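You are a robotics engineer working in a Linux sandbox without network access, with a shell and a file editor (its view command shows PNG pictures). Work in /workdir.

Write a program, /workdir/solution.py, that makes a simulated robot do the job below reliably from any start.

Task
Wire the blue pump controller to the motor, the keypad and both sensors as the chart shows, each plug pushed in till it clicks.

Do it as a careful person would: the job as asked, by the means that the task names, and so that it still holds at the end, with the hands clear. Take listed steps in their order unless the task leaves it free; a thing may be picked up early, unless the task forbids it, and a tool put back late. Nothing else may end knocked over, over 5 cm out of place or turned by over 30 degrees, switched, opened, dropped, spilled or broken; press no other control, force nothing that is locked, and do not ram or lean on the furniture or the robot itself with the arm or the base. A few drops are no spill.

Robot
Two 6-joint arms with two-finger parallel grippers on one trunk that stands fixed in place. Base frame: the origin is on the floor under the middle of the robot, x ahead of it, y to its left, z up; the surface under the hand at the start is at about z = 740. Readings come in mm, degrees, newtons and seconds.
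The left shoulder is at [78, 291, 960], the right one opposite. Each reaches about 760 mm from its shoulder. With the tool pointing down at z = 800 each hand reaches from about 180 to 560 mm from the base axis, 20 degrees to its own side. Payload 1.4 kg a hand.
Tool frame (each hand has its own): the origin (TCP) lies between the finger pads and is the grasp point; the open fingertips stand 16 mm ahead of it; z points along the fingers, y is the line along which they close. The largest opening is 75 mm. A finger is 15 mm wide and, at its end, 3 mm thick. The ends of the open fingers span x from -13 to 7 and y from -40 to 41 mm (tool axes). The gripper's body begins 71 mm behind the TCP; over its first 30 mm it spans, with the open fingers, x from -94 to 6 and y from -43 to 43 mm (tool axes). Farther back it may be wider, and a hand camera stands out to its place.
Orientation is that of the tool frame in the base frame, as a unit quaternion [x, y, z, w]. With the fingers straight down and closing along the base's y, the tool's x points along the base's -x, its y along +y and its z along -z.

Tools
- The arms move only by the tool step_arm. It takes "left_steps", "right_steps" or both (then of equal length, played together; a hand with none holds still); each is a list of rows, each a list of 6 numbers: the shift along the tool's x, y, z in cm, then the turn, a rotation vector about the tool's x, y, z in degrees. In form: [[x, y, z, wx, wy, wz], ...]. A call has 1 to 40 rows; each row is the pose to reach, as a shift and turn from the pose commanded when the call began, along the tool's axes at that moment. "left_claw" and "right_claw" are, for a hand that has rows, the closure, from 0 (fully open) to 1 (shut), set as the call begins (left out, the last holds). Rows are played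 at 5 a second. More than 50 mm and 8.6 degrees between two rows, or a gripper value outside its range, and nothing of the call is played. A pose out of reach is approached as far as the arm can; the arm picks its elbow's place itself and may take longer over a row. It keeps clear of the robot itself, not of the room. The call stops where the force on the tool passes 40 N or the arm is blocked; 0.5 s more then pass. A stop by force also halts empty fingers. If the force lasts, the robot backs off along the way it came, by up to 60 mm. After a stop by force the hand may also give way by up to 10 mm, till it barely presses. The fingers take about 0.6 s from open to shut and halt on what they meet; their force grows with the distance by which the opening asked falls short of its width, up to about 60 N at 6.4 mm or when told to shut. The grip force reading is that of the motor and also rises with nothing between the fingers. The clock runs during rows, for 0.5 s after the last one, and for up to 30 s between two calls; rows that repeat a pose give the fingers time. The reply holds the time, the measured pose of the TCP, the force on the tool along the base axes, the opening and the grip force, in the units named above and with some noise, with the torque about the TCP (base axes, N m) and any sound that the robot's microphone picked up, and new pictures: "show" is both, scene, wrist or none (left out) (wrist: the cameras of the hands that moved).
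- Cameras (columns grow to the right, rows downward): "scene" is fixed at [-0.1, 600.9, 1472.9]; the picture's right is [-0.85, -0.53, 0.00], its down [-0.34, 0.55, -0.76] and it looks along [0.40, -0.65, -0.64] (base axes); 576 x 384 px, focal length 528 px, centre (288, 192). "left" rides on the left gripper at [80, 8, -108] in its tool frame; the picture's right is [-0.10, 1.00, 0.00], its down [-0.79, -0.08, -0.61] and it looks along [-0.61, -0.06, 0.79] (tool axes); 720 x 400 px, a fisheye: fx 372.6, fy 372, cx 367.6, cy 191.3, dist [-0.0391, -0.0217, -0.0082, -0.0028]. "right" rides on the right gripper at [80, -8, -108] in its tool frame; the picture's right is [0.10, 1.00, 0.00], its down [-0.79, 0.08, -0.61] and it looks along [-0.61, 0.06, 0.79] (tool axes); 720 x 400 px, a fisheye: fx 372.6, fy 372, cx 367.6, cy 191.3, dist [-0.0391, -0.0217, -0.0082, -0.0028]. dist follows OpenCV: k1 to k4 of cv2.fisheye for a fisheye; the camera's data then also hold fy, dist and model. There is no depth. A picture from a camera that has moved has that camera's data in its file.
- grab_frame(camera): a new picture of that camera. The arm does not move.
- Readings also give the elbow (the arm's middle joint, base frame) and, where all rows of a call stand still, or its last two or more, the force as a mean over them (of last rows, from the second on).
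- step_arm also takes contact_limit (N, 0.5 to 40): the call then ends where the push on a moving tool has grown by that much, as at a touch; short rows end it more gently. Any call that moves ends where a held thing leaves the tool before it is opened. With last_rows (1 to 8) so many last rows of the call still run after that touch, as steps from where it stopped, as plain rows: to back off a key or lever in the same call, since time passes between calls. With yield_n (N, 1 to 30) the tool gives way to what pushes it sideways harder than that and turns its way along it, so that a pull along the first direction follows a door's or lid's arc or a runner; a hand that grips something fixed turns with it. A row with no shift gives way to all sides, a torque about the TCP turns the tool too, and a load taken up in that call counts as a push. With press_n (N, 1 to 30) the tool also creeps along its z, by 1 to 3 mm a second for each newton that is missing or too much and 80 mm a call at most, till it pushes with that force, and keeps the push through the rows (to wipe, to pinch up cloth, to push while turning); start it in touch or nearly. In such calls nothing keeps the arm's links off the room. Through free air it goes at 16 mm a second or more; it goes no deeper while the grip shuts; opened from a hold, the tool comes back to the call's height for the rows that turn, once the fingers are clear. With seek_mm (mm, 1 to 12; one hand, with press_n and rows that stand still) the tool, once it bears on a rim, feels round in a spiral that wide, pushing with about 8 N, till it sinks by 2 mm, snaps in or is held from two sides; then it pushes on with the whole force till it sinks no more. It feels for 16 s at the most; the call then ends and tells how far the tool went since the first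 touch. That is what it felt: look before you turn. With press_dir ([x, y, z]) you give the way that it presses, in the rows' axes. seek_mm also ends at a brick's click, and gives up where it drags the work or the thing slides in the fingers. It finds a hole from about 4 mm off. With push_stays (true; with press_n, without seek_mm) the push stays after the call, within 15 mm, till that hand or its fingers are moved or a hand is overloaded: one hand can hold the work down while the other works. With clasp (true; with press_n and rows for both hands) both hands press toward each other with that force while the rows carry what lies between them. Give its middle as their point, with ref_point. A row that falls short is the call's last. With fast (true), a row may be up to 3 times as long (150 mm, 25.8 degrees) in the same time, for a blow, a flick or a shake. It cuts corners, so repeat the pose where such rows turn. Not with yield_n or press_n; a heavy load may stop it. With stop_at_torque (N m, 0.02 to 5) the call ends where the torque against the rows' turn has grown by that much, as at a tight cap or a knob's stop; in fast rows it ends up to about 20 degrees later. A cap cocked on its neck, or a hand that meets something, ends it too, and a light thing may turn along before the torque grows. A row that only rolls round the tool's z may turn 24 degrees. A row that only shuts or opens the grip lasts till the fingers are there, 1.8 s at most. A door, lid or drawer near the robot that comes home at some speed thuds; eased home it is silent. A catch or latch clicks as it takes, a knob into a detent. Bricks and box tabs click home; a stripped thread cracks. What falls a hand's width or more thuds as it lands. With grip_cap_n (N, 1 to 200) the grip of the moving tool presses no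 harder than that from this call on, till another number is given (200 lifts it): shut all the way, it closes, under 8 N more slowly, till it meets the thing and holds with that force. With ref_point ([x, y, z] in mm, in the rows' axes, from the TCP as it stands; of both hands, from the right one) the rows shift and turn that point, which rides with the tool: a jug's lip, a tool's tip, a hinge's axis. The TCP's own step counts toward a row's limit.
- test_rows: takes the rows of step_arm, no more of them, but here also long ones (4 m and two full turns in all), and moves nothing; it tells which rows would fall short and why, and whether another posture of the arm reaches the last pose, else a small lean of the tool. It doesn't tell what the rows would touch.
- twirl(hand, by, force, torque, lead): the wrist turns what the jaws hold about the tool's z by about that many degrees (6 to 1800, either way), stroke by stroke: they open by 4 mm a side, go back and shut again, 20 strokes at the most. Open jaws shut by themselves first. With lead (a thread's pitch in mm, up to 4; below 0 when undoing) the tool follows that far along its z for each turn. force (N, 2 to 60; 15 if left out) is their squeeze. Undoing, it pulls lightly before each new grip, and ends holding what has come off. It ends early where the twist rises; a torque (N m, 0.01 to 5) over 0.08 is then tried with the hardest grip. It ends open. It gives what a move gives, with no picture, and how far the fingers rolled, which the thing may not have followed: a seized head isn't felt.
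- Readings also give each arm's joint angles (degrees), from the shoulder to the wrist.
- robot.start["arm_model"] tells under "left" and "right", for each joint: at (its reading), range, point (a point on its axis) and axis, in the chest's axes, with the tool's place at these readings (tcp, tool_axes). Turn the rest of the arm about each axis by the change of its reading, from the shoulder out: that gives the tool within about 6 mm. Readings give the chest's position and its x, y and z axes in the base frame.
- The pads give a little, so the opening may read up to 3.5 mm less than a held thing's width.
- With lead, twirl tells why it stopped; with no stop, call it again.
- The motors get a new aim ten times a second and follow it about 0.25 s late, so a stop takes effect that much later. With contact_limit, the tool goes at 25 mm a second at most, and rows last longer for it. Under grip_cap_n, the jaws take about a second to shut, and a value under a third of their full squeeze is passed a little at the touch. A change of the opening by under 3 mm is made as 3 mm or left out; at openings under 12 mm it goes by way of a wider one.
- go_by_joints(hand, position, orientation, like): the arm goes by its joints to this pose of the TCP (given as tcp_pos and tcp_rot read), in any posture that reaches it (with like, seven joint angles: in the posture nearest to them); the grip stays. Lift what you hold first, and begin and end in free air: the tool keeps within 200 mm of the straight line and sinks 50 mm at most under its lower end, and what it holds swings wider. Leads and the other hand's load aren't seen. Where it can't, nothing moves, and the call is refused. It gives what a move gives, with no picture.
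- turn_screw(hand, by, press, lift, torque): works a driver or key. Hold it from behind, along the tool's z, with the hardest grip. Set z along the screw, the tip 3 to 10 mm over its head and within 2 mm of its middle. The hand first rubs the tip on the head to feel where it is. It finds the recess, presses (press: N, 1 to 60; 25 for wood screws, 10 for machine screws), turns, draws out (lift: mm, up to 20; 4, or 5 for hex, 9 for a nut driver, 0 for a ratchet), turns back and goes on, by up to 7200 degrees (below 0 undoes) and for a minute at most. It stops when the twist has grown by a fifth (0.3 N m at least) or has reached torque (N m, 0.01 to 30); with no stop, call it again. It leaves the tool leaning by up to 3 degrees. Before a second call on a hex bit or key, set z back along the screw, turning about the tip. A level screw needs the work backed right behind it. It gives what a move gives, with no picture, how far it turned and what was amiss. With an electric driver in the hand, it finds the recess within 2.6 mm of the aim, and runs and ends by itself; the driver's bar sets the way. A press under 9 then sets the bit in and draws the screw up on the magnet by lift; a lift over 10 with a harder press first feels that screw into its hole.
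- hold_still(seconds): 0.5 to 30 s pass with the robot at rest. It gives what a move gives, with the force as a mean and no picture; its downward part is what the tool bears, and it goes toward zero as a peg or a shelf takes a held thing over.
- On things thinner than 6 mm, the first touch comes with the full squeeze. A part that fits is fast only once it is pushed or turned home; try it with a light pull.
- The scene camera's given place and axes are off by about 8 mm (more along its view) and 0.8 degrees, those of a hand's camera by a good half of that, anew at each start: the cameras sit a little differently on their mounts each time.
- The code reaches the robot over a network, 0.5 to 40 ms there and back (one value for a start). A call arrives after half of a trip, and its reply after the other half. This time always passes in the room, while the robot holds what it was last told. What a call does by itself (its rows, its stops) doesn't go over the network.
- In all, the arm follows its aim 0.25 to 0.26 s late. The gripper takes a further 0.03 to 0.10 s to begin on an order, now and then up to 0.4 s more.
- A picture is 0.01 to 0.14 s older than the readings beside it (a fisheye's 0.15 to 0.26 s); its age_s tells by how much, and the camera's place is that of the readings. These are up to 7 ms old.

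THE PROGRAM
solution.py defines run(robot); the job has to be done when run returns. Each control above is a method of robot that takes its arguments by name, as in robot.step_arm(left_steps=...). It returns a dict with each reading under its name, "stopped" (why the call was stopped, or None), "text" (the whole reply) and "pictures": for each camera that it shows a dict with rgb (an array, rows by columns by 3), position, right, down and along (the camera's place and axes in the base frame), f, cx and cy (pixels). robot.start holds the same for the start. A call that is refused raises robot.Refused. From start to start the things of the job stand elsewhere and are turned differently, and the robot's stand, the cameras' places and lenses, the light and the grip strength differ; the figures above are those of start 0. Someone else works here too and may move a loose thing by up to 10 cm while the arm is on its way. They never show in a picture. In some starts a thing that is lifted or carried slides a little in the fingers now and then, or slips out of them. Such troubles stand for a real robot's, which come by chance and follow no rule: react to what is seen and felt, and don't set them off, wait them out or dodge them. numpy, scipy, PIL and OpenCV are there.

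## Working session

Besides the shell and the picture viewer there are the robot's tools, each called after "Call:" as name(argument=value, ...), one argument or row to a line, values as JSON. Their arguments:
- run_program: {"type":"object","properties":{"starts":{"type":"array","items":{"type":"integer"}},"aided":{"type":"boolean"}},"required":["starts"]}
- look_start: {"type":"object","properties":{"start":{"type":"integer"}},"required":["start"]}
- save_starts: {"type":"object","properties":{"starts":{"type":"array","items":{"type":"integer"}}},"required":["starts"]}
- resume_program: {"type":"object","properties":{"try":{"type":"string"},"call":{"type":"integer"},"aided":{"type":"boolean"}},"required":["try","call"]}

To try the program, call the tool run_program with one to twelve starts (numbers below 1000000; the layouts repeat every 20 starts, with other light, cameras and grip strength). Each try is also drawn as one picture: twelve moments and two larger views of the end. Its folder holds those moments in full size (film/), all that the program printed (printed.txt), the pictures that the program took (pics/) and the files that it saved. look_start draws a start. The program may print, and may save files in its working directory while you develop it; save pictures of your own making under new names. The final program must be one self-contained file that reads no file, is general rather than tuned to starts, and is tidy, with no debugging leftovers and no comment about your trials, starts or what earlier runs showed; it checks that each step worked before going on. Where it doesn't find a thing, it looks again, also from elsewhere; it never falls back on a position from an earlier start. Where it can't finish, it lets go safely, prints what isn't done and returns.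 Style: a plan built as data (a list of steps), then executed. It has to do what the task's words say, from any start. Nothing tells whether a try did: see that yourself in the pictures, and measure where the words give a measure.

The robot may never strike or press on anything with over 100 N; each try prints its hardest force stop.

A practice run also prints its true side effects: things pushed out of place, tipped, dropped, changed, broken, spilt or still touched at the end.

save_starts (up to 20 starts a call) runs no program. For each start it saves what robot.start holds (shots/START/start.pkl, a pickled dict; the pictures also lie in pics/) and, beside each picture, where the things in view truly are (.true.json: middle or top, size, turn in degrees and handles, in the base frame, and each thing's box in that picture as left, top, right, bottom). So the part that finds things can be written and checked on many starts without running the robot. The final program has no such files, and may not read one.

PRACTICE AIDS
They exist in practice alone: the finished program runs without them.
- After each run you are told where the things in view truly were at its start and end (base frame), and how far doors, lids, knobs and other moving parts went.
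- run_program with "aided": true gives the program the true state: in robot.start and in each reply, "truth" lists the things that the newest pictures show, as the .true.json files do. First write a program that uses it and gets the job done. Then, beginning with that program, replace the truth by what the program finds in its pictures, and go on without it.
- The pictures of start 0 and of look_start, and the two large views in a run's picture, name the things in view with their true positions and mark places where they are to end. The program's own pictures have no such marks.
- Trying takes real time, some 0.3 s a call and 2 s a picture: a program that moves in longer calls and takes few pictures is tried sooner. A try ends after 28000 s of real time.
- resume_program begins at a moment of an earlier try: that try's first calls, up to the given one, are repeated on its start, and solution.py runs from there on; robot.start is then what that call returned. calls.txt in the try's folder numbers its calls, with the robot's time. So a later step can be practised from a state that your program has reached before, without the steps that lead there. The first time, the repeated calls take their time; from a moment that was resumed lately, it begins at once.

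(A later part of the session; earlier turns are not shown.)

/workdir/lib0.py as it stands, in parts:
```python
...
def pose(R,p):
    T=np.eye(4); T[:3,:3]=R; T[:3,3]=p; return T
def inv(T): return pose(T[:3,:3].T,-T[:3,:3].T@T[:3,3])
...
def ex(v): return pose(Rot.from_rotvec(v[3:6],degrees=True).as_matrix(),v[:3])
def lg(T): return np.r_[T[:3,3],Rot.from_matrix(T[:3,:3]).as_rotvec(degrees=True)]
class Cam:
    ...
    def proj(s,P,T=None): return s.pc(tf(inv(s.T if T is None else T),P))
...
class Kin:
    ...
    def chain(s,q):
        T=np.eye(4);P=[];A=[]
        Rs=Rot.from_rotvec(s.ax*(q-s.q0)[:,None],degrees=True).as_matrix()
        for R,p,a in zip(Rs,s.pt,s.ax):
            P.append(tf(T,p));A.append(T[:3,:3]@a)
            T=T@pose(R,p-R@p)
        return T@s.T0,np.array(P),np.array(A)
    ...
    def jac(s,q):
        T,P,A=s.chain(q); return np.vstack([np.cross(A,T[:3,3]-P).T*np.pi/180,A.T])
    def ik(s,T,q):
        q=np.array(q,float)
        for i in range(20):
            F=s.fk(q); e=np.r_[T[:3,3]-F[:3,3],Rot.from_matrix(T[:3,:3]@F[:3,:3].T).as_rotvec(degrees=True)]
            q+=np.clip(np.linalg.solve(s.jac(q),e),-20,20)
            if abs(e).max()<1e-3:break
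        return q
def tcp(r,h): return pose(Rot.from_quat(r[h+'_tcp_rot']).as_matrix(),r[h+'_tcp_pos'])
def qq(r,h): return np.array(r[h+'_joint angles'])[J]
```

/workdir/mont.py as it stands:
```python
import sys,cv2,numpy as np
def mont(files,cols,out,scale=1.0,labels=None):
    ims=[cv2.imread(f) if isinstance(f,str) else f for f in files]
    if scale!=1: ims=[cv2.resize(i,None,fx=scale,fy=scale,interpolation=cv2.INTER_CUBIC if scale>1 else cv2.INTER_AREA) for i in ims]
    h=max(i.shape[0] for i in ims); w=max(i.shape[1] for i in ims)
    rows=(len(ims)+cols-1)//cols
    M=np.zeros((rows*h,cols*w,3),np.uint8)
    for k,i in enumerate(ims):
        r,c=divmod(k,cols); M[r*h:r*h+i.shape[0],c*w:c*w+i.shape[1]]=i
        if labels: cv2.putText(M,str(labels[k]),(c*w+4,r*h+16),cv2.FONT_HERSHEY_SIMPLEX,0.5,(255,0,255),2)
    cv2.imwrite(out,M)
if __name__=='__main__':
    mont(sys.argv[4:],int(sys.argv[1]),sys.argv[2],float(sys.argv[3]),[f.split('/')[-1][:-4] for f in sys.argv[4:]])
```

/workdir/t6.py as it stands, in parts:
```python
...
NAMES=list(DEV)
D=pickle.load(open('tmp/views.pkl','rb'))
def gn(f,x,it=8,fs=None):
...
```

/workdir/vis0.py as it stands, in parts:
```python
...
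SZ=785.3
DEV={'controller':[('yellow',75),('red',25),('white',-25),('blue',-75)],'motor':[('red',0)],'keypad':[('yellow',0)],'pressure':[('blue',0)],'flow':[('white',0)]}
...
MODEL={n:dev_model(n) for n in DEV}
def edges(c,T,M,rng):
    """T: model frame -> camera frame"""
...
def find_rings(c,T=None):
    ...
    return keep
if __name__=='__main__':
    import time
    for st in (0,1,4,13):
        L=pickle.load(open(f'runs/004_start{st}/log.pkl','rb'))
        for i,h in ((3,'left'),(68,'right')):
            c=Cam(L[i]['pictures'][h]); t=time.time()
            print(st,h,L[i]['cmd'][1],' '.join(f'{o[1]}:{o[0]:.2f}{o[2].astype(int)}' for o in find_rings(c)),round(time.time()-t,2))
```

```bash
cd /workdir; cat > t5.py <<'E'
from vis0 import *
NAMES=list(DEV); OFF=dict(controller=0,motor=325,keypad=198.5,pressure=-198.5,flow=-325)
RINGS=[(n,c,np.array([0,OFF[n]+y,SZ])) for n in DEV for c,y in DEV[n]]
ALL=np.vstack([MODEL[n]+np.r_[0,OFF[n],SZ,np.zeros(10)] for n in NAMES]); WHO=np.concatenate([[k]*len(MODEL[n]) for k,n in enumerate(NAMES)])
def locate(c):
    F=[f for f in find_rings(c) if f[0]>.6]; best=[]
    for f in F:
        for n,col,p in RINGS:
            if col!=f[1]: continue
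            sh=f[2]-p; m=[]
            for g in F:
                for n2,c2,p2 in RINGS:
                    if c2==g[1] and abs(g[2][1]-p2[1]-sh[1])<12+.12*abs(p2[1]-p[1]): m.append((g,p2))
            if len(m)>len(best): best=m
    if len(best)<2: return None
    P=np.array([p for g,p in best]);G=np.array([g[2] for g,p in best])
    T0=pose(np.eye(3),-(G-P).mean(0)*[1,1,0])@c.T; U=c.proj(G)
    T=T0@ex(least_squares(lambda v:np.r_[(c.proj(P,T0@ex(v))-U).ravel(),v[:3]*.05,v[3:]*.3],np.zeros(6),loss='soft_l1').x)
    for rng in(5,4,3,2,2):
        q,nn,ok,off=edges(c,inv(T),ALL,rng)
        f=lambda v:np.r_[((c.proj(ALL[:,:3],T@ex(v))-q)*nn).sum(1)[ok],v[3:]*.1,v[:3]*.02]
        r=least_squares(f,np.zeros(6),loss='cauchy',f_scale=max(.4,rng/5)); T=T@ex(r.x)
    q,nn,ok,off=edges(c,inv(T),ALL,2)
    return T,q,nn,ok,off,r.jac.T@r.jac/.4**2
if __name__=='__main__':
  out={}
  for st in(0,1,4,13):
    L=pickle.load(open(f'runs/004_start{st}/log.pkl','rb')); K={h:Kin(L[0],h) for h in('left','right')}; V=[]
    for i in list(range(3,57))+list(range(68,122)):
        if not L[i]['pictures']: continue
        h=L[i]['cmd'][0]; c=Cam(L[i]['pictures'][h]); o=locate(c)
        if o is None: continue
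        T,q,nn,ok,off,H=o; n=(ok&(abs(off)<.7)).sum()
        c.rgb=c.fl=None
        V.append(dict(h=h,i=i,c=c,T=T,H=H,n=n,obs=(q,nn,ok,off),q=K[h].ik(tcp(L[i],h),qq(L[i],h)),qc=K[h].ik(pose(L[i]['cmd'][2],L[i]['cmd'][1]),qq(L[i],h))))
    print(st,[(v['i'],int(v['n']),int(v['obs'][2].sum())) for v in V])
    out[st]=(K,V)
  pickle.dump(out,open('tmp/views.pkl','wb'))
E
time python3 t5.py
```

```text
0 [(3, 305, 312), (4, 324, 342), (5, 286, 306), (6, 306, 323), (7, 290, 330), (8, 286, 335), (9, 284, 304), (10, 311, 315), (11, 254, 261), (12, 231, 240), (13, 245, 248), (21, 281, 309), (28, 288, 312), (35, 280, 306), (42, 283, 312), (49, 279, 311), (56, 251, 280), (68, 314, 330), (69, 324, 356), (70, 304, 320), (71, 264, 306), (72, 285, 315), (73, 269, 316), (74, 302, 332), (75, 278, 324), (76, 236, 247), (77, 202, 238), (78, 267, 298), (86, 294, 334), (93, 289, 332), (100, 292, 334), (107, 284, 327), (114, 287, 329), (121, 265, 312)]
1 [(3, 282, 307), (4, 319, 337), (5, 265, 301), (6, 274, 314), (7, 266, 301), (8, 281, 322), (9, 278, 307), (10, 262, 275), (11, 272, 275), (12, 307, 329), (13, 297, 304), (21, 241, 287), (28, 250, 292), (35, 256, 298), (42, 252, 299), (49, 249, 291), (56, 246, 293), (68, 253, 291), (69, 311, 333), (70, 247, 284), (71, 281, 333), (72, 231, 261), (73, 279, 323), (74, 243, 277), (75, 243, 269), (76, 253, 291), (77, 256, 300), (78, 247, 290), (86, 261, 301), (93, 261, 301), (100, 258, 297), (107, 255, 297), (114, 256, 297), (121, 244, 281)]
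4 [(3, 285, 302), (4, 296, 326), (5, 242, 271), (6, 274, 296), (7, 252, 276), (8, 260, 275), (9, 261, 305), (10, 213, 215), (11, 281, 283), (12, 292, 292), (13, 161, 164), (21, 250, 277), (28, 230, 251), (35, 243, 260), (42, 261, 276), (49, 257, 273), (56, 217, 246), (68, 258, 296), (69, 304, 335), (70, 243, 290), (71, 223, 280), (72, 242, 279), (73, 249, 287), (74, 208, 237), (75, 117, 150), (76, 173, 210), (77, 207, 245), (78, 240, 287), (86, 234, 284), (93, 232, 284), (100, 235, 286), (107, 230, 283), (114, 233, 281), (121, 245, 289)]
13 [(3, 321, 338), (4, 294, 328), (5, 243, 283), (6, 262, 275), (7, 233, 266), (8, 251, 279), (9, 248, 284), (10, 288, 303), (11, 243, 249), (12, 275, 287), (13, 287, 288), (21, 256, 292), (28, 216, 249), (35, 238, 271), (42, 278, 298), (49, 267, 290), (56, 226, 267), (68, 261, 298), (69, 313, 334), (70, 231, 270), (71, 268, 311), (72, 268, 319), (73, 257, 290), (74, 279, 323), (75, 54, 88), (76, 233, 282), (77, 222, 266), (78, 206, 237), (86, 244, 284), (93, 246, 289), (100, 245, 289), (107, 243, 286), (114, 246, 288), (121, 229, 256)]
real	1m48.509s
user	1m45.392s
sys	0m3.216s
```

```bash
cd /workdir; cat > t6.py <<'E'
from t5 import *
D=pickle.load(open('tmp/views.pkl','rb'))
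# per-segment geometric offsets with free poses
V=[v for st in D for v in D[st][1] if v['n']>150]
key=[tuple(np.round(np.r_[w,m[6:12],m[12],(m[:3]*abs(m[6:9])).sum()],1)) for w,m in zip(WHO,ALL)]
ks=sorted(set(key)); ki=np.array([ks.index(k) for k in key]); nk=len(ks)
g=np.zeros(nk+5)
def pts(g): return ALL[:,:3]+abs(ALL[:,6:9])*g[ki][:,None]+np.outer(g[nk+WHO],[1,0,0])
for it in range(4):
    H=np.eye(nk+5)*3;b=3*g
    for v in V:
        q,nn,ok,off=v['obs'];c=v['c']
        f=lambda P,T:((c.proj(P,T)-q)*nn).sum(1)/.3
        P=pts(g)
        for j in range(2):
            r=f(P,v['T']);w=ok/(1+r*r)
            Jp=np.array([(f(P,v['T']@ex(e*1e-3))-r)/1e-3 for e in np.eye(6)]).T
            A=Jp.T@(Jp*w[:,None]); 
            if j==0: v['T']=v['T']@ex(-np.linalg.solve(A,Jp.T@(w*r)))
        v['H']=A
        Jg=np.zeros((len(r),nk+5));i=np.arange(len(r)); Jg[i,ki]=(f(P+abs(ALL[:,6:9])*.01,v['T'])-r)/.01; Jg[i,nk+WHO]=(f(P+[.01,0,0],v['T'])-r)/.01
        B=Jg.T@(Jp*w[:,None]); H+=Jg.T@(Jg*w[:,None])-B@np.linalg.solve(A,B.T); b+=Jg.T@(w*r)-B@np.linalg.solve(A,Jp.T@(w*r))
    if it<3: g-=np.linalg.solve(H,b)
for k,x in zip(ks,g): print(NAMES[int(k[0])],'y' if k[2] else 'z',k[7],k[8],'->',round(k[8]+x,2),end=' | ')
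print(g[nk:])
pickle.dump(D,open('tmp/views2.pkl','wb'))
E
python3 t6.py
cat > t7.py <<'E'
from t5 import *
D=pickle.load(open('tmp/views2.pkl','rb'))
CAM={}
for st,(K,V) in D.items():
    for h in K: CAM[h]=ex(np.mean([lg(inv(K[h].fk(v['q']))@v['c'].T) for v in V if v['h']==h],0))
print(CAM)
def torque(k,q):
    T,P,A=k.chain(q); m=[0,1.5,1.0,.5,.4,1.0]
    C=[P[0],(P[1]+P[2])/2,(P[2]+P[3])/2,(P[3]+P[4])/2,P[5],tf(T,[-44,0,-100])]
    return np.array([sum(np.cross(C[i]-P[j],[0,0,-9.81*m[i]])@A[j] for i in range(j,6))/1000 for j in range(6)])
for mode in ('off','sag','sag+play'):
  print(mode)
  for st,(K,V) in D.items():
    V=[v for v in V if v['n']>150]
    for v in V:
        k=K[v['h']]; v['qc_']=k.ik(v['c'].T@inv(CAM[v['h']]),v['q']); v['tau']=torque(k,v['q']); v['s']=np.clip((v['qc']-v['q'])/np.array([.15,.5,.4,.3,.25,.2]),-1,1)
    def f(x,raw=False):
        W=pose(Rot.from_euler('z',x[2],degrees=True).as_matrix(),[x[0],x[1],0]); out=[]
        for v in V:
            a=x[3:27] if v['h']=='left' else x[27:51]
            q=v['qc_']+a[:6]+('sag' in mode)*a[12:18]*v['tau']+('play' in mode)*a[18:24]*v['s']
            e=lg(inv(W@v['T'])@K[v['h']].fk(q)@CAM[v['h']]@ex(a[6:12]))
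            out.append(e if raw else e/[.4,.4,.4,.12,.12,.12])
        if raw: return np.array(out)
        sd=np.r_[[2]*6,[3]*3,[.4]*3,[.5]*6,[.5]*6]
        return np.r_[np.concatenate(out),x[3:27]/sd,x[27:]/sd]
    x0=np.zeros(51);x0[:2]=(V[0]['c'].T[:3,3]-V[0]['T'][:3,3])[:2]
    r=least_squares(f,x0,loss='soft_l1');x=r.x
    print(st,'W',x[:3],'rms',np.sqrt((f(x,True)**2).mean(0)))
    for a in(x[3:27],x[27:]): print('   ',a[:6],a[6:12],a[12:18] if 'sag' in mode else '',a[18:] if 'play' in mode else '')
print(V[3]['tau'])
E
time python3 t7.py
```

```text
controller z 0.0 740.0 -> 739.86 | controller z 3.2 771.2 -> 771.1 | controller z 3.2 799.4 -> 799.47 | controller z 0.0 818.1 -> 818.36 | controller z 3.2 771.2 -> 771.1 | controller z 3.2 799.4 -> 799.47 | controller z 3.2 771.2 -> 771.09 | controller z 3.2 799.4 -> 799.48 | controller z 3.2 771.2 -> 771.09 | controller z 3.2 799.4 -> 799.47 | controller y 3.2 -92.2 -> -92.86 | controller y 3.2 -57.8 -> -58.21 | controller y 3.2 -42.2 -> -42.56 | controller y 3.2 -7.8 -> -7.93 | controller y 3.2 57.8 -> 58.08 | controller y 3.2 92.2 -> 92.75 | controller y 3.2 7.8 -> 7.74 | controller y 3.2 42.2 -> 42.44 | motor z 0.0 740.0 -> 739.91 | motor z 3.2 771.2 -> 771.69 | motor z 3.2 799.4 -> 799.11 | motor y 3.2 307.8 -> 307.82 | motor y 3.2 342.2 -> 341.58 | keypad z 0.0 740.0 -> 739.86 | keypad z 3.2 771.2 -> 771.39 | keypad z 3.2 799.4 -> 799.26 | keypad y 3.2 181.2 -> 181.9 | keypad y 3.2 215.8 -> 216.25 | pressure z 0.0 740.0 -> 739.85 | pressure z 3.2 771.2 -> 771.94 | pressure z 3.2 799.4 -> 798.69 | pressure y 3.2 -215.8 -> -215.66 | pressure y 3.2 -181.2 -> -182.42 | flow z 0.0 740.0 -> 739.91 | flow z 3.2 771.2 -> 772.02 | flow z 3.2 799.4 -> 798.77 | flow y 3.2 -342.2 -> -340.94 | flow y 3.2 -307.8 -> -307.93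 | [ 0.12 -0.14  0.02  0.03 -0.03]
{'left': array([[  -0.1 ,   -0.79,   -0.61,   80.49],
       [   1.  ,   -0.08,   -0.06,    8.02],
       [   0.  ,   -0.61,    0.79, -107.39],
       [   0.  ,    0.  ,    0.  ,    1.  ]]), 'right': array([[   0.1 ,   -0.79,   -0.61,   80.5 ],
       [   1.  ,    0.08,    0.06,   -7.84],
       [   0.  ,   -0.61,    0.79, -107.2 ],
       [   0.  ,    0.  ,    0.  ,    1.  ]])}
off
0 W [548.68  17.7   -4.14] rms [2.35 1.68 1.05 0.27 0.11 0.11]
    [ 3.89  2.19 -4.61  1.47  1.16  1.83] [13.31 -9.27 -3.39 -0.94 -0.21 -0.77]  
    [-3.05 -0.56  2.45 -0.48  1.47  2.8 ] [ -0.82  -0.06 -20.43  -0.67  -0.1    0.05]  
1 W [560.43  38.78  -1.57] rms [1.83 1.6  1.16 0.23 0.12 0.12]
    [ 0.76  2.93 -5.68  2.12  0.49 -1.  ] [ 7.61  2.06  1.21 -0.22 -0.53 -0.63]  
    [-3.86  2.42 -4.49  3.42 -0.43 -4.52] [ -0.01  -6.39 -19.45  -1.35   1.02   0.24]  
4 W [497.25 -41.6    1.14] rms [2.47 1.3  0.8  0.14 0.12 0.06]
    [-1.57  1.44 -2.41  4.37  0.89 -2.17] [ 0.33  4.25  3.78 -0.17 -0.58 -0.22]  
    [ 0.8   2.52 -4.85  4.7   1.55 -0.62] [-8.93  2.1  -1.84  0.04  0.49  0.72]  
13 W [494.76 -96.76   0.15] rms [2.81 2.74 0.97 0.31 0.12 0.31]
    [-1.29  1.34 -1.61  3.43 -0.59 -2.79] [ 0.27  4.28 -4.57 -0.12 -0.2  -0.07]  
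    [-0.2   1.52 -2.93  3.19  0.13 -0.05] [ -4.27  -1.74 -12.82  -0.11   0.14   0.28]  
sag
0 W [548.62  15.53  -4.63] rms [2.13 1.43 0.9  0.32 0.11 0.1 ]
    [ 4.39  2.64 -0.97  2.86  1.1   1.87] [15.89 -9.44 -1.82 -0.69 -0.2  -0.69] [-0.   -0.06 -0.64 -1.36 -0.41  0.  ] 
    [-2.97 -3.37  7.56 -0.37  1.17  2.92] [ -1.34  -4.78 -18.75  -0.03  -0.5   -0.09] [-0.    0.15 -0.79  0.11 -2.17 -0.  ] 
1 W [565.89  43.41  -0.74] rms [1.4  1.02 0.99 0.33 0.12 0.14]
    [-0.09  2.69  0.45  3.4   0.45 -0.99] [ 5.31  1.92  2.92 -0.14 -0.55 -0.59] [ 0.    0.02 -1.06 -1.12 -0.23  0.  ] 
    [-3.2   3.65 -0.79  5.29 -0.73 -5.11] [ -4.12  -2.93 -14.92  -1.21   0.69   0.48] [ 0.   -0.01 -0.82 -1.9  -0.81 -0.  ] 
4 W [500.61 -48.01   0.94] rms [1.81 0.91 0.59 0.24 0.13 0.11]
    [-1.32  0.09  3.55  5.22  0.42 -2.34] [-1.28  2.49  6.13  0.02 -0.23 -0.02] [-0.    0.15 -1.21 -0.17 -0.95  0.  ] 
    [ 0.59  2.28 -0.4   6.25  1.78 -0.75] [-13.3    1.17   0.8    0.13   0.59   0.94] [-0.    0.   -0.78 -1.24  0.05  0.  ] 
13 W [491.61 -88.28   1.58] rms [2.39 2.42 0.83 0.31 0.12 0.31]
    [-1.64 -2.37  6.3   3.23 -0.76 -2.03] [ 2.28 -2.27 -7.94  0.05  0.37  0.21] [-0.    0.21 -1.16  0.58 -0.47  0.  ] 
    [ 1.22  1.75 -0.47  4.34  0.21 -0.1 ] [ -6.5   -1.98 -10.86  -0.02   0.19   0.36] [ 0.   -0.05 -0.44 -0.93 -0.09  0.  ] 
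sag+play
0 W [551.16  17.98  -4.33] rms [1.68 1.36 1.01 0.33 0.11 0.11]
    [ 4.01  2.56 -1.07  2.98  1.06  1.79] [15.62 -9.9  -1.1  -0.74 -0.2  -0.69] [ 0.   -0.05 -0.66 -1.25 -0.17  0.  ] [-0.11 -0.02  0.   -0.07  0.01 -0.02]
    [-3.08 -2.91  8.23 -1.31  0.58  2.51] [ -0.82  -1.42 -18.12   0.14  -0.6   -0.14] [ 0.    0.12 -0.84  0.4  -3.21 -0.  ] [-0.19  0.39  0.34  0.07  0.22  0.01]
1 W [566.81  47.81  -0.25] rms [1.32 0.81 0.87 0.31 0.11 0.13]
    [-0.6   2.34  0.06  3.4   0.45 -0.99] [ 4.55  1.75  2.08 -0.16 -0.59 -0.59] [-0.    0.05 -0.96 -1.18 -0.3  -0.  ] [-0.14 -0.01  0.2   0.22 -0.03 -0.06]
    [-2.67  3.09 -0.27  5.51 -0.66 -5.12] [ -4.78  -2.6  -12.27  -0.93   0.9    0.55] [ 0.    0.04 -0.95 -2.11 -1.61  0.  ] [-0.19 -0.06  0.01  0.05 -0.05 -0.04]
4 W [498.48 -42.9    1.49] rms [1.97 0.72 0.51 0.25 0.07 0.12]
    [-1.56 -0.72  3.92  5.06  0.75 -2.15] [-0.11  0.43  3.33  0.21 -0.19 -0.05] [-0.    0.18 -1.2  -0.13 -0.54  0.  ] [-0.11 -0.04  0.04  0.07  0.07 -0.  ]
    [ 1.13  2.15 -1.    5.99  1.69 -0.74] [-12.5    1.05   0.61   0.19   0.56   0.86] [ 0.    0.02 -0.7  -1.01 -0.01 -0.  ] [-0.13 -0.05  0.08  0.07  0.   -0.02]
13 W [494.92 -91.17   1.25] rms [2.29 2.46 0.69 0.31 0.12 0.33]
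    [-1.71 -3.32  5.44  1.92 -1.1  -2.11] [ 3.59 -1.61 -0.26  0.1   0.73  0.28] [-0.    0.24 -0.99  2.51 -0.56  0.  ] [ 0.66  0.09 -0.09 -0.55  0.16  0.08]
    [ 0.84  1.61 -0.8   4.38  0.22 -0.15] [-6.88 -1.62 -9.66 -0.05  0.22  0.4 ] [ 0.   -0.01 -0.42 -0.88 -0.08 -0.  ] [-0.1  -0.03  0.01  0.01 -0.03 -0.03]
[ 0.   13.92  6.54  0.91 -0.26 -0.  ]
real	1m17.808s
user	1m44.085s
sys	0m0.084s
```

```bash
cd /workdir; cat > t7.py <<'E'
from t5 import *
D=pickle.load(open('tmp/views2.pkl','rb'))
CAM={}
for st,(K,V) in D.items():
    for h in K: CAM[h]=ex(np.mean([lg(inv(K[h].fk(v['q']))@v['c'].T) for v in V if v['h']==h],0))
def torque(k,q):
    T,P,A=k.chain(q); m=[0,1.5,1.0,.5,.4,1.0]
    C=[P[0],(P[1]+P[2])/2,(P[2]+P[3])/2,(P[3]+P[4])/2,P[5],tf(T,[-44,0,-100])]
    return np.array([sum(np.cross(C[i]-P[j],[0,0,-9.81*m[i]])@A[j] for i in range(j,6))/1000 for j in range(6)])
for mode in ('play','sag+play'):
  print(mode)
  for st,(K,V) in D.items():
    V=[v for v in V if v['n']>200]
    for v in V:
        k=K[v['h']]; v['qc_']=k.ik(v['c'].T@inv(CAM[v['h']]),v['q']); v['tau']=torque(k,v['q']); v['s']=np.clip((v['qc']-v['q'])/np.array([.15,.5,.4,.3,.25,.2]),-1,1)
    def f(x,raw=False):
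        W=pose(Rot.from_euler('z',x[2],degrees=True).as_matrix(),[x[0],x[1],0]); out=[]
        for v in V:
            a=x[3:27] if v['h']=='left' else x[27:51]
            q=v['qc_']+a[:6]+('sag' in mode)*a[12:18]*v['tau']+('play' in mode)*a[18:24]*v['s']
            T=v['T'].copy(); T[:3,3]=(T[:3,3]-[0,0,740])*(1+x[51]/100)+[0,0,740]
            e=lg(inv(W@T)@K[v['h']].fk(q)@CAM[v['h']]@ex(a[6:12]))
            out.append(e if raw else e/[.4,.4,.4,.12,.12,.12])
        if raw: return np.array(out)
        sd=np.r_[[2]*6,[3]*3,[.4]*3,[.5]*6,[.3]*6]
        return np.r_[np.concatenate(out),x[3:27]/sd,x[27:51]/sd]
    x=np.zeros(52);x[:2]=(V[0]['c'].T[:3,3]-V[0]['T'][:3,3])[:2]
    for it in range(8):
        r=f(x); Jm=np.array([(f(x+e*1e-3)-r)/1e-3 for e in np.eye(len(x))]).T; w=1/np.sqrt(1+r*r/4); w[-48:]=1
        x=x-np.linalg.solve(Jm.T@(Jm*w[:,None]),Jm.T@(w*r))
    print(st,'W',x[:3],'scale',x[51].round(2),'rms',np.sqrt((f(x,True)**2).mean(0)))
    for a in(x[3:27],x[27:51]): print('   ',a[:6],a[6:12],a[12:18] if 'sag' in mode else '',a[18:] if 'play' in mode else '')
    if st==4 and 'sag' in mode:
        for v,e in zip(V,f(x,True)): print(v['i'],e,v['s'].round(1))
E
time python3 t7.py
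```

```text
play
0 W [539.18  41.42  -1.15] scale -4.38 rms [0.5  1.24 0.53 0.26 0.11 0.1 ]
    [ 1.42  0.4  -0.08 -1.17  1.29  2.5 ] [ 3.49 -7.1  -1.35 -0.98 -0.25 -0.5 ]  [-0.11 -0.02 -0.02 -0.05  0.01 -0.04]
    [-0.77  0.28  0.79  0.74  1.44  2.38] [-0.31 -1.27 -6.28 -0.88  0.42  0.47]  [-0.07  0.05 -0.02  0.14  0.17  0.02]
1 W [540.22  48.97  -0.27] scale -4.36 rms [0.53 0.83 0.31 0.22 0.08 0.08]
    [ 0.34  0.91 -0.71 -0.39  0.51 -0.06] [ 2.01  2.92  2.29 -0.55 -0.34 -0.35]  [-0.13 -0.06  0.09  0.15 -0.06 -0.07]
    [-0.84  1.28 -0.95  1.84 -0.45 -3.2 ] [-0.79 -1.19 -5.33 -1.9   0.33  0.14]  [-0.15 -0.04  0.04  0.09 -0.04 -0.02]
4 W [473.39 -49.     0.19] scale -4.83 rms [0.42 0.39 0.29 0.14 0.08 0.07]
    [ 0.38  0.96 -0.11  3.12  0.97 -1.18] [-1.09  4.1   4.24 -0.45 -0.35 -0.15]  [-0.17 -0.05 -0.01  0.   -0.01 -0.05]
    [0.85 0.27 0.42 1.91 1.41 0.41] [-2.65  2.22 -2.04 -0.14  0.14  0.26]  [-0.12 -0.06  0.02  0.05 -0.   -0.01]
13 W [ 482.13 -104.22   -0.76] scale -4.46 rms [1.28 2.31 0.54 0.31 0.11 0.3 ]
    [-1.01  2.32 -3.1   4.43 -0.49 -2.79] [-2.81 -0.56 -3.04 -0.35 -0.57 -0.17]  [ 0.45 -0.25 -0.22 -0.18  0.03  0.12]
    [-0.62 -0.17  0.88  1.26  0.18  0.51] [ 0.41 -0.45 -5.96 -0.27  0.08  0.08]  [-0.12 -0.04 -0.02 -0.   -0.05 -0.04]
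sag+play
0 W [539.69  40.47  -1.24] scale -4.32 rms [0.49 1.22 0.53 0.25 0.1  0.1 ]
    [ 1.48  0.01  0.08 -0.84  1.31  2.48] [ 3.27 -6.19 -1.2  -0.84 -0.29 -0.52] [ 0.    0.05 -0.01 -0.57 -0.37  0.  ] [-0.11 -0.04 -0.01 -0.04  0.01 -0.04]
    [-0.81 -0.33  0.85  0.59  1.36  2.32] [-0.61 -2.38 -5.95 -0.63  0.35  0.43] [ 0.    0.03  0.01  0.06 -0.91  0.  ] [-0.08  0.03 -0.04  0.13  0.11  0.02]
1 W [540.07  46.78  -0.41] scale -4.37 rms [0.48 0.8  0.3  0.21 0.08 0.08]
    [ 0.54  0.19  0.82  0.14  0.61 -0.02] [ 1.2   2.83  3.12 -0.38 -0.42 -0.38] [ 0.    0.05 -0.24 -0.58 -0.25 -0.  ] [-0.13 -0.06  0.1   0.17 -0.06 -0.07]
    [-0.92  0.68 -0.91  1.85 -0.27 -3.24] [-1.2  -1.1  -5.96 -1.54  0.46  0.26] [ 0.    0.03  0.07 -0.47 -0.66 -0.  ] [-0.15 -0.06  0.03  0.07 -0.04 -0.02]
4 W [471.71 -48.26   0.26] scale -4.95 rms [0.42 0.36 0.28 0.13 0.08 0.06]
    [ 0.51 -0.13  0.22  2.79  1.   -1.09] [-0.92  3.35  4.27 -0.19 -0.33 -0.15] [ 0.    0.05  0.04  0.02 -0.59 -0.  ] [-0.17 -0.09 -0.01  0.02 -0.   -0.04]
    [ 0.99 -0.36  0.36  1.72  1.47  0.47] [-2.27  2.12 -2.2  -0.06  0.17  0.26] [ 0.    0.05  0.06  0.04 -0.06  0.  ] [-0.12 -0.07  0.03  0.07 -0.   -0.01]
3 [ 0.59 -0.45 -0.16 -0.22  0.06  0.09] [ 1.  -1.   1.  -0.7  1.   1. ]
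4 [ 0.05 -0.43 -0.06 -0.34  0.06  0.05] [ 1.  1. -1.  1.  1.  1.]
5 [ 0.26 -0.09  0.28 -0.1   0.05 -0.04] [-0.7  1.   0.8 -0.7  0.4 -0.3]
6 [-0.37  0.73 -0.37  0.17 -0.09  0.07] [ 0.1 -1.   1.  -1.   0.5  1. ]
7 [ 0.45 -0.21 -0.09  0.08 -0.01 -0.09] [-1.  -0.3  0.7 -1.  -1.  -1. ]
8 [-0.55 -0.23 -0.55 -0.06 -0.1   0.  ] [ 0.   1.  -0.5  1.   1.   1. ]
9 [-0.26  0.12  0.16  0.04  0.01 -0.02] [ 0.8  1.  -0.6  1.   1.   1. ]
10 [-0.02  0.06  0.15  0.03 -0.13 -0.01] [-1.  -1.   1.  -0.7 -1.  -1. ]
11 [-1.13  0.35 -0.43  0.07 -0.12  0.09] [-0.9 -0.5 -0.8  0.6  1.  -0.4]
12 [0.36 0.05 0.35 0.04 0.05 0.03] [-1.  -1.   0.8  0.9 -1.  -1. ]
21 [ 0.15  0.04 -0.02  0.01  0.02 -0.05] [-1.   1.  -0.9  0.4 -1.  -1. ]
28 [-0.06 -0.26  0.01  0.06  0.01  0.02] [-1. -1.  1. -1. -1. -1.]
35 [0.31 0.06 0.01 0.13 0.05 0.  ] [-0.7 -1.  -0.6  0.5 -1.  -1. ]
42 [-0.06 -0.17  0.04 -0.14  0.05 -0.03] [ 1.   0.8 -0.2 -0.5 -0.2  0.5]
49 [-0.42 -0.1   0.36 -0.09  0.05 -0.08] [ 0.9  1.   1.  -1.  -0.4 -0.3]
56 [ 0.32  0.78  0.15  0.21  0.04 -0.01] [ 1.  -1.   0.4 -0.7  1.   1. ]
68 [-0.13 -0.43  0.03 -0.11 -0.07 -0.11] [ 1.  -1.   1.  -1.   1.  -0.2]
69 [-0.33 -0.01 -0.1  -0.18 -0.09 -0.07] [ 1.   0.7 -1.   1.   1.   0.6]
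70 [ 0.12 -0.39  0.25 -0.16 -0.04  0.03] [-1.   1.   0.5 -0.2 -0.7 -1. ]
71 [ 0.21  0.89 -0.52  0.22  0.09  0.  ] [-0.  -1.   1.  -0.9  1.   0.8]
72 [-0.12  0.1   0.32  0.01 -0.11 -0.04] [-1.  -1.  -1.   1.   0.1  0.1]
73 [ 0.2  -0.42  0.05 -0.06  0.01 -0.  ] [ 0.6  1.  -1.   1.  -0.   0.3]
74 [ 1.09  0.18 -0.45  0.01  0.21 -0.05] [-1.  -1.  -0.1 -1.  -0.   0.2]
77 [-0.03 -0.47 -0.06 -0.    0.15  0.04] [ 0.9 -0.5 -0.9  1.   0.2 -1. ]
78 [ 0.58  0.25 -0.51  0.1   0.04 -0.12] [ 0.  -0.5  0.   1.   0.5  1. ]
86 [-0.42  0.01  0.27  0.03  0.01  0.07] [-1.   0.8 -0.3  0.1 -0.7 -0.6]
93 [ 0.15  0.05  0.02  0.02 -0.01  0.05] [ 1.   1.  -1.   0.9  1.   1. ]
100 [ 0.04  0.24  0.01  0.04 -0.03 -0.01] [ 1.  -1.  -1.   0.6  1.   1. ]
107 [-0.11 -0.41  0.35  0.   -0.02  0.03] [-1.  -1.   1.  -1.  -0.4 -0.9]
114 [-0.69  0.03  0.42 -0.08 -0.1   0.13] [-0.2  1.   1.  -1.   0.3  0. ]
121 [-0.21  0.45 -0.14  0.2  -0.    0.02] [ 1. -1.  1. -1.  1.  1.]
13 W [481.97 -99.93  -0.11] scale -4.1 rms [1.23 2.25 0.54 0.3  0.11 0.3 ]
    [-1.    0.15  0.6   3.61 -0.82 -2.34] [-0.23 -3.15 -2.09 -0.35 -0.03  0.1 ] [ 0.    0.1  -0.48  1.   -0.21  0.  ] [ 0.48 -0.21 -0.21 -0.23  0.04  0.11]
    [-0.05 -0.47  1.64  2.    0.25  0.41] [-0.22 -0.21 -5.78 -0.2   0.15  0.16] [ 0.    0.04 -0.18 -0.6   0.07  0.  ] [-0.11 -0.04 -0.02 -0.   -0.04 -0.04]
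real	0m17.323s
user	0m23.464s
sys	0m0.160s
```

```bash
cd /workdir; cat > t3.py <<'E'
from lib0 import *
for st in (0,1,4,13):
  L=pickle.load(open(f'runs/004_start{st}/log.pkl','rb'))
  K={h:Kin(L[0],h) for h in ('left','right')}
  for hh in K:
    E=[];TAU=[];DQ=[];QD=[];prev=qq(L[0],hh)
    for i,r in enumerate(L[1:]):
        h,p,R=r['cmd']; k=K[h]; q=qq(r,h); T=tcp(r,h)
        if h!=hh: continue
        qm=k.ik(T,q); qc=k.ik(pose(R,p),q); Jm=k.jac(q); Jm[:3]*=180/np.pi/1000
        E.append(qc-q); DQ.append(qc-prev); prev=qc; QD.append(qm-q)
        TAU.append(Jm.T@np.r_[r.get(h+'_mean force',r[h+'_force']),r[h+'_moment']])
    E=np.array(E);TAU=np.array(TAU);DQ=np.array(DQ)
    print(st,hh,'slope Nm/rad',np.array([np.polyfit(np.radians(E[:,j]),TAU[:,j],1)[0] for j in range(6)]),'corr',np.array([np.corrcoef(E[:,j],TAU[:,j])[0,1] for j in range(6)]))
    print('    lag+',np.array([np.median(E[DQ[:,j]>3,j]) for j in range(6)]),np.array([np.std(E[DQ[:,j]>3,j]) for j in range(6)]),'lag-',np.array([np.median(E[DQ[:,j]<-3,j]) for j in range(6)]),np.array([np.std(E[DQ[:,j]<-3,j]) for j in range(6)]))
print(np.mean(QD,0),np.std(QD,0))
E
python3 t3.py
```

```text
0 left slope Nm/rad [-13.2   -6.47 -34.37  10.41  -0.71  -2.01] corr [-0.25 -0.3  -0.67  0.39 -0.07 -0.41]
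    lag+ [0.13 0.78 0.01 0.52 0.26 0.28] [0.04 0.17 0.27 0.28 0.1  0.09] lag- [-0.07 -0.29 -0.55 -0.16 -0.5  -0.36] [0.11 0.4  0.28 0.29 0.11 0.13]
0 right slope Nm/rad [-3.53 -0.32 -0.24  0.21 -1.38 -0.69] corr [-0.08 -0.06 -0.03  0.03 -0.08 -0.11]
    lag+ [ 0.23  3.61 -2.2  -0.84  0.89 -0.13] [0.27 6.88 1.56 6.93 0.44 0.8 ] lag- [ 0.05  1.9  -3.2  -1.34  0.43 -0.99] [0.58 1.31 8.71 0.82 0.1  0.5 ]
1 left slope Nm/rad [ -1.03  -2.54 -35.22  15.57   0.12  -2.39] corr [-0.02 -0.12 -0.68  0.44  0.01 -0.4 ]
    lag+ [0.06 0.67 0.31 0.32 0.33 0.22] [0.03 0.2  0.19 0.2  0.1  0.07] lag- [-0.09 -0.56 -0.43 -0.24 -0.35 -0.48] [0.2  0.25 0.26 0.21 0.19 0.18]
1 right slope Nm/rad [-21.1    3.04 -30.54  15.86   4.05  -3.84] corr [-0.37  0.17 -0.72  0.58  0.32 -0.47]
    lag+ [0.16 0.74 0.06 0.65 0.44 0.27] [0.05 0.19 0.39 0.3  0.13 0.09] lag- [-0.11 -0.55 -0.67 -0.31 -0.45 -0.37] [0.12 0.58 0.25 0.24 0.16 0.11]
4 left slope Nm/rad [ -7.22  -0.93 -25.32  11.88   1.84  -2.7 ] corr [-0.15 -0.05 -0.62  0.36  0.16 -0.31]
    lag+ [0.03 0.63 0.3  0.44 0.41 0.3 ] [0.15 0.23 0.54 0.21 0.18 0.19] lag- [-0.19 -0.67 -0.67 -0.12 -0.46 -0.18] [0.23 0.43 0.36 0.24 0.18 0.25]
4 right slope Nm/rad [-17.79  -0.56 -30.02  16.58   3.16  -1.7 ] corr [-0.37 -0.03 -0.72  0.54  0.19 -0.25]
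    lag+ [-0.04  0.47  0.11  0.4   0.45  0.22] [0.12 0.31 0.4  0.16 0.17 0.32] lag- [-0.29 -0.57 -0.56 -0.06  0.   -0.25] [0.13 0.55 0.31 0.3  0.13 0.28]
13 left slope Nm/rad [ 0.11 -0.43  0.01 -0.04  0.24 -0.11] corr [ 0.01 -0.1   0.   -0.01  0.03 -0.06]
    lag+ [ 2.01  3.92 -3.63  0.78  1.83  4.72] [1.16 4.17 8.19 5.19 1.11 2.25] lag- [ 4.15  2.02 -6.79  0.66  2.17  5.05] [2.18 4.02 6.56 4.5  0.79 3.25]
13 right slope Nm/rad [-16.52  -1.13 -29.74  11.98   1.09  -2.  ] corr [-0.33 -0.06 -0.66  0.5   0.08 -0.28]
    lag+ [0.04 0.45 0.24 0.19 0.14 0.06] [0.13 0.21 0.36 0.35 0.15 0.22] lag- [-0.14 -0.64 -0.32 -0.49 -0.29 -0.23] [0.16 0.27 0.35 0.38 0.11 0.21]
[-0.    0.01 -0.   -0.01 -0.01 -0.01] [0.05 0.05 0.06 0.09 0.07 0.07]
```

```bash
cd /workdir; cat > t3.py <<'E'
from lib0 import *
for st in (0,1,4,13):
  L=pickle.load(open(f'runs/004_start{st}/log.pkl','rb'))
  base=set(l.split(':')[0] for l in L[1]['text'].split('\n'))
  for i,r in enumerate(L[1:]):
    h,p,R=r['cmd']
    ex_=[l for l in r['text'].split('\n') if l.split(':')[0] not in base and 'allow' not in l]
    if ex_: print(st,i,h,np.array(p),lg(inv(pose(R,p))@tcp(r,h)),qq(r,h),ex_)
E
python3 t3.py | cut -c1-420
```

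```text
0 69 right [469.01 135.57 814.29] [  5.03  -2.18 -18.47  -0.75   1.23   0.36] [ 51.1  76.2  18.8  63.5 113.1  46.4] ["right hand out of reach, approached as far as the arm can: row 3 (row 3: the arm can't take that pose from this posture; short by 17.0 mm and 1.0 degrees)"]
13 3 left [ 400. -147.  860.] [ 3.2   9.7  -0.72 -0.09  0.4   0.14] [ 54.9  72.7  16.8  75.9 110.   52.2] ["left hand out of reach, approached as far as the arm can: row 4 (row 4: the arm can't take that pose from this posture; short by 11.0 mm and 0.0 degrees)"]
13 6 left [ 465.24 -156.17  817.3 ] [-6.5  25.93 -7.93  2.72 -0.53  1.28] [ 51.1  74.4  23.   60.6 116.5  50.7] ["left hand out of reach, approached as far as the arm can: row 3 (row 3: the arm can't take that pose from this posture; short by 20.0 mm and 2.0 degrees)"]
```

```bash
cd /workdir; cat > t8.py <<'E'
from t5 import *
import json
def toolR(yaw,tilt):
    return Rot.from_euler('z',yaw,degrees=True).as_matrix()@Rot.from_euler('y',-tilt,degrees=True).as_matrix()@np.diag([-1,1,-1.])
s=pickle.load(open('shots/0/start.pkl','rb')); K={h:Kin(s,h) for h in('left','right')}
k=K['left']
for tilt in(30,35,42):
  for x in(470,510,550,580):
    o=[]
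    for y in(100,50,0,-50,-100,-150):
        T=pose(toolR(0,tilt),[x,y,793]); q=k.ik(T,[30,40,90,20,105,25]); o.append('%5.0f'%q[2] if abs(lg(inv(T)@k.fk(q))).max()<.1 else '    -')
    print(tilt,x,*o)
for p in([300,200,757],[450,200,757],[300,0,757],[450,0,757],[400,-100,757],[250,-70,757]):
    o=[]
    for yaw in range(-180,180,20):
        T=pose(toolR(yaw,35),p); q=k.ik(T,[30,40,90,20,90,np.clip(25+yaw,-150,150)]); lo=np.array([-148,-88,20,-88,2,-118]);hi=np.array([173,118,175,88,178,118])
        if abs(lg(inv(T)@k.fk(q))).max()<.1 and (q>lo).all() and (q<hi).all(): o.append(yaw)
    print(p,o)
for i in range(20):
    s=pickle.load(open(f'shots/{i}/start.pkl','rb')); o=[]
    for h in('left','right'):
        c=Cam(s['pictures'][h]); r=locate(c)
        if r: o.append((lg(c.T@inv(r[0]))[5].round(1),(tf(c.T@inv(r[0]),[0,0,785])[:2]*1).round(),int((r[3]&(abs(r[4])<.7)).sum())))
    print(i,*[f'{a} {b} {n} |' for a,b,n in o])
E
python3 t8.py
```

```text
30 470   103    94    82    67    43     -
30 510    91    82    69    50     -     -
30 550    78    67    51     -     -     -
30 580    65    52    25     -     -     -
35 470   108    99    88    74    54     -
35 510    98    88    77    60    31     -
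35 550    85    75    62    40     -     -
35 580    74    63    46     -     -     -
42 470   116   107    96    83    65    36
42 510   106    97    86    71    51     -
42 550    95    85    73    57    17     -
42 580    85    75    62    40     -     -
[300, 200, 757] [-120, -100, -80, -60, -40, -20, 0, 20, 40, 60]
[450, 200, 757] [-120, -100, -80, -60, -40, -20, 0, 20, 40, 60, 80]
[300, 0, 757] [-140, -120, -100, -80, -60, -40, -20, 0, 20, 40]
[450, 0, 757] [-140, -120, -100, -80, -60, -40, -20, 0, 20, 40, 60]
[400, -100, 757] [-120, -100, -80, -60, -40, -20, 0, 20, 40]
[250, -70, 757] [-160, -140, -120, -100, -80, -60, -40, -20, 0, 20, 40]
0 -3.1 [544.  35.] 228 | 2.9 [547.  75.] 147 |
1 -0.4 [542.  48.] 217 | -1.7 [563.  52.] 188 |
2 -5.7 [504.  77.] 139 | 2.7 [547. 126.] 112 |
3 -1.0 [493. -54.] 193 |
4 1.4 [498. -65.] 200 | 0.1 [504. -30.] 110 |
5 -0.1 [541.   3.] 228 | 3.2 [547.  15.] 162 |
6 -0.9 [495.  44.] 192 | 7.2 [485.  82.] 170 |
7 -1.2 [507. -70.] 156 | -3.7 [510. -59.] 202 |
8 1.6 [ 510. -107.] 204 | 3.3 [486. -80.] 243 |
9 -0.0 [538. 107.] 171 | -0.3 [560. 135.] 133 |
10 -2.7 [490. -46.] 208 | 0.3 [496. -39.] 224 |
11 0.6 [553. -35.] 217 | -0.1 [562. -22.] 216 |
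12 -1.3 [497.  29.] 194 | -1.8 [505.  49.] 241 |
13 1.0 [ 511. -116.] 146 | 1.0 [508. -90.] 180 |
14 0.4 [556.  89.] 154 | 2.3 [537. 102.] 167 |
15 -1.0 [503. -13.] 207 | 3.4 [478.  10.] 205 |
16 1.7 [505.  41.] 183 | 0.3 [498.  56.] 155 |
17 -1.5 [ 574. -117.] 92 | -2.6 [ 555. -114.] 134 |
18 -1.9 [498.  47.] 219 | 4.4 [491.  75.] 148 |
19 0.9 [492. -76.] 218 | 0.1 [515. -91.] 184 |
```

```bash
cd /workdir; cat > t1.py <<'E'
from lib0 import *
from mont import mont
ims=[]
for st in (0,1,4,13):
    L=pickle.load(open(f'runs/004_start{st}/log.pkl','rb'))
    ids=[i for i,r in enumerate(L) if r['pictures'] and (56<i<67 or i>121)]
    for i in ids[1::2]:
        h=L[i]['cmd'][0]
        ims.append(L[i]['pictures'][h]['rgb'][0:240,190:550][::-1,::-1,::-1].copy())
mont(ims,4,'tmp/a.png')
ims=[]
for i in range(0,8):
    s=pickle.load(open(f'shots/{i}/start.pkl','rb'))
    for h,x in(('left',266),('left',465),('right',275),('right',468)):
        ims.append(cv2.resize(s['pictures'][h]['rgb'][130:220,x-22:x+23,::-1],None,fx=2,fy=2,interpolation=cv2.INTER_CUBIC))
mont(ims,16,'tmp/b.png')
a=cv2.imread('tmp/a.png');b=cv2.imread('tmp/b.png');cv2.imwrite('tmp/a.png',np.vstack([a,b]))
E
python3 t1.py
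```

```text
(no output)
```

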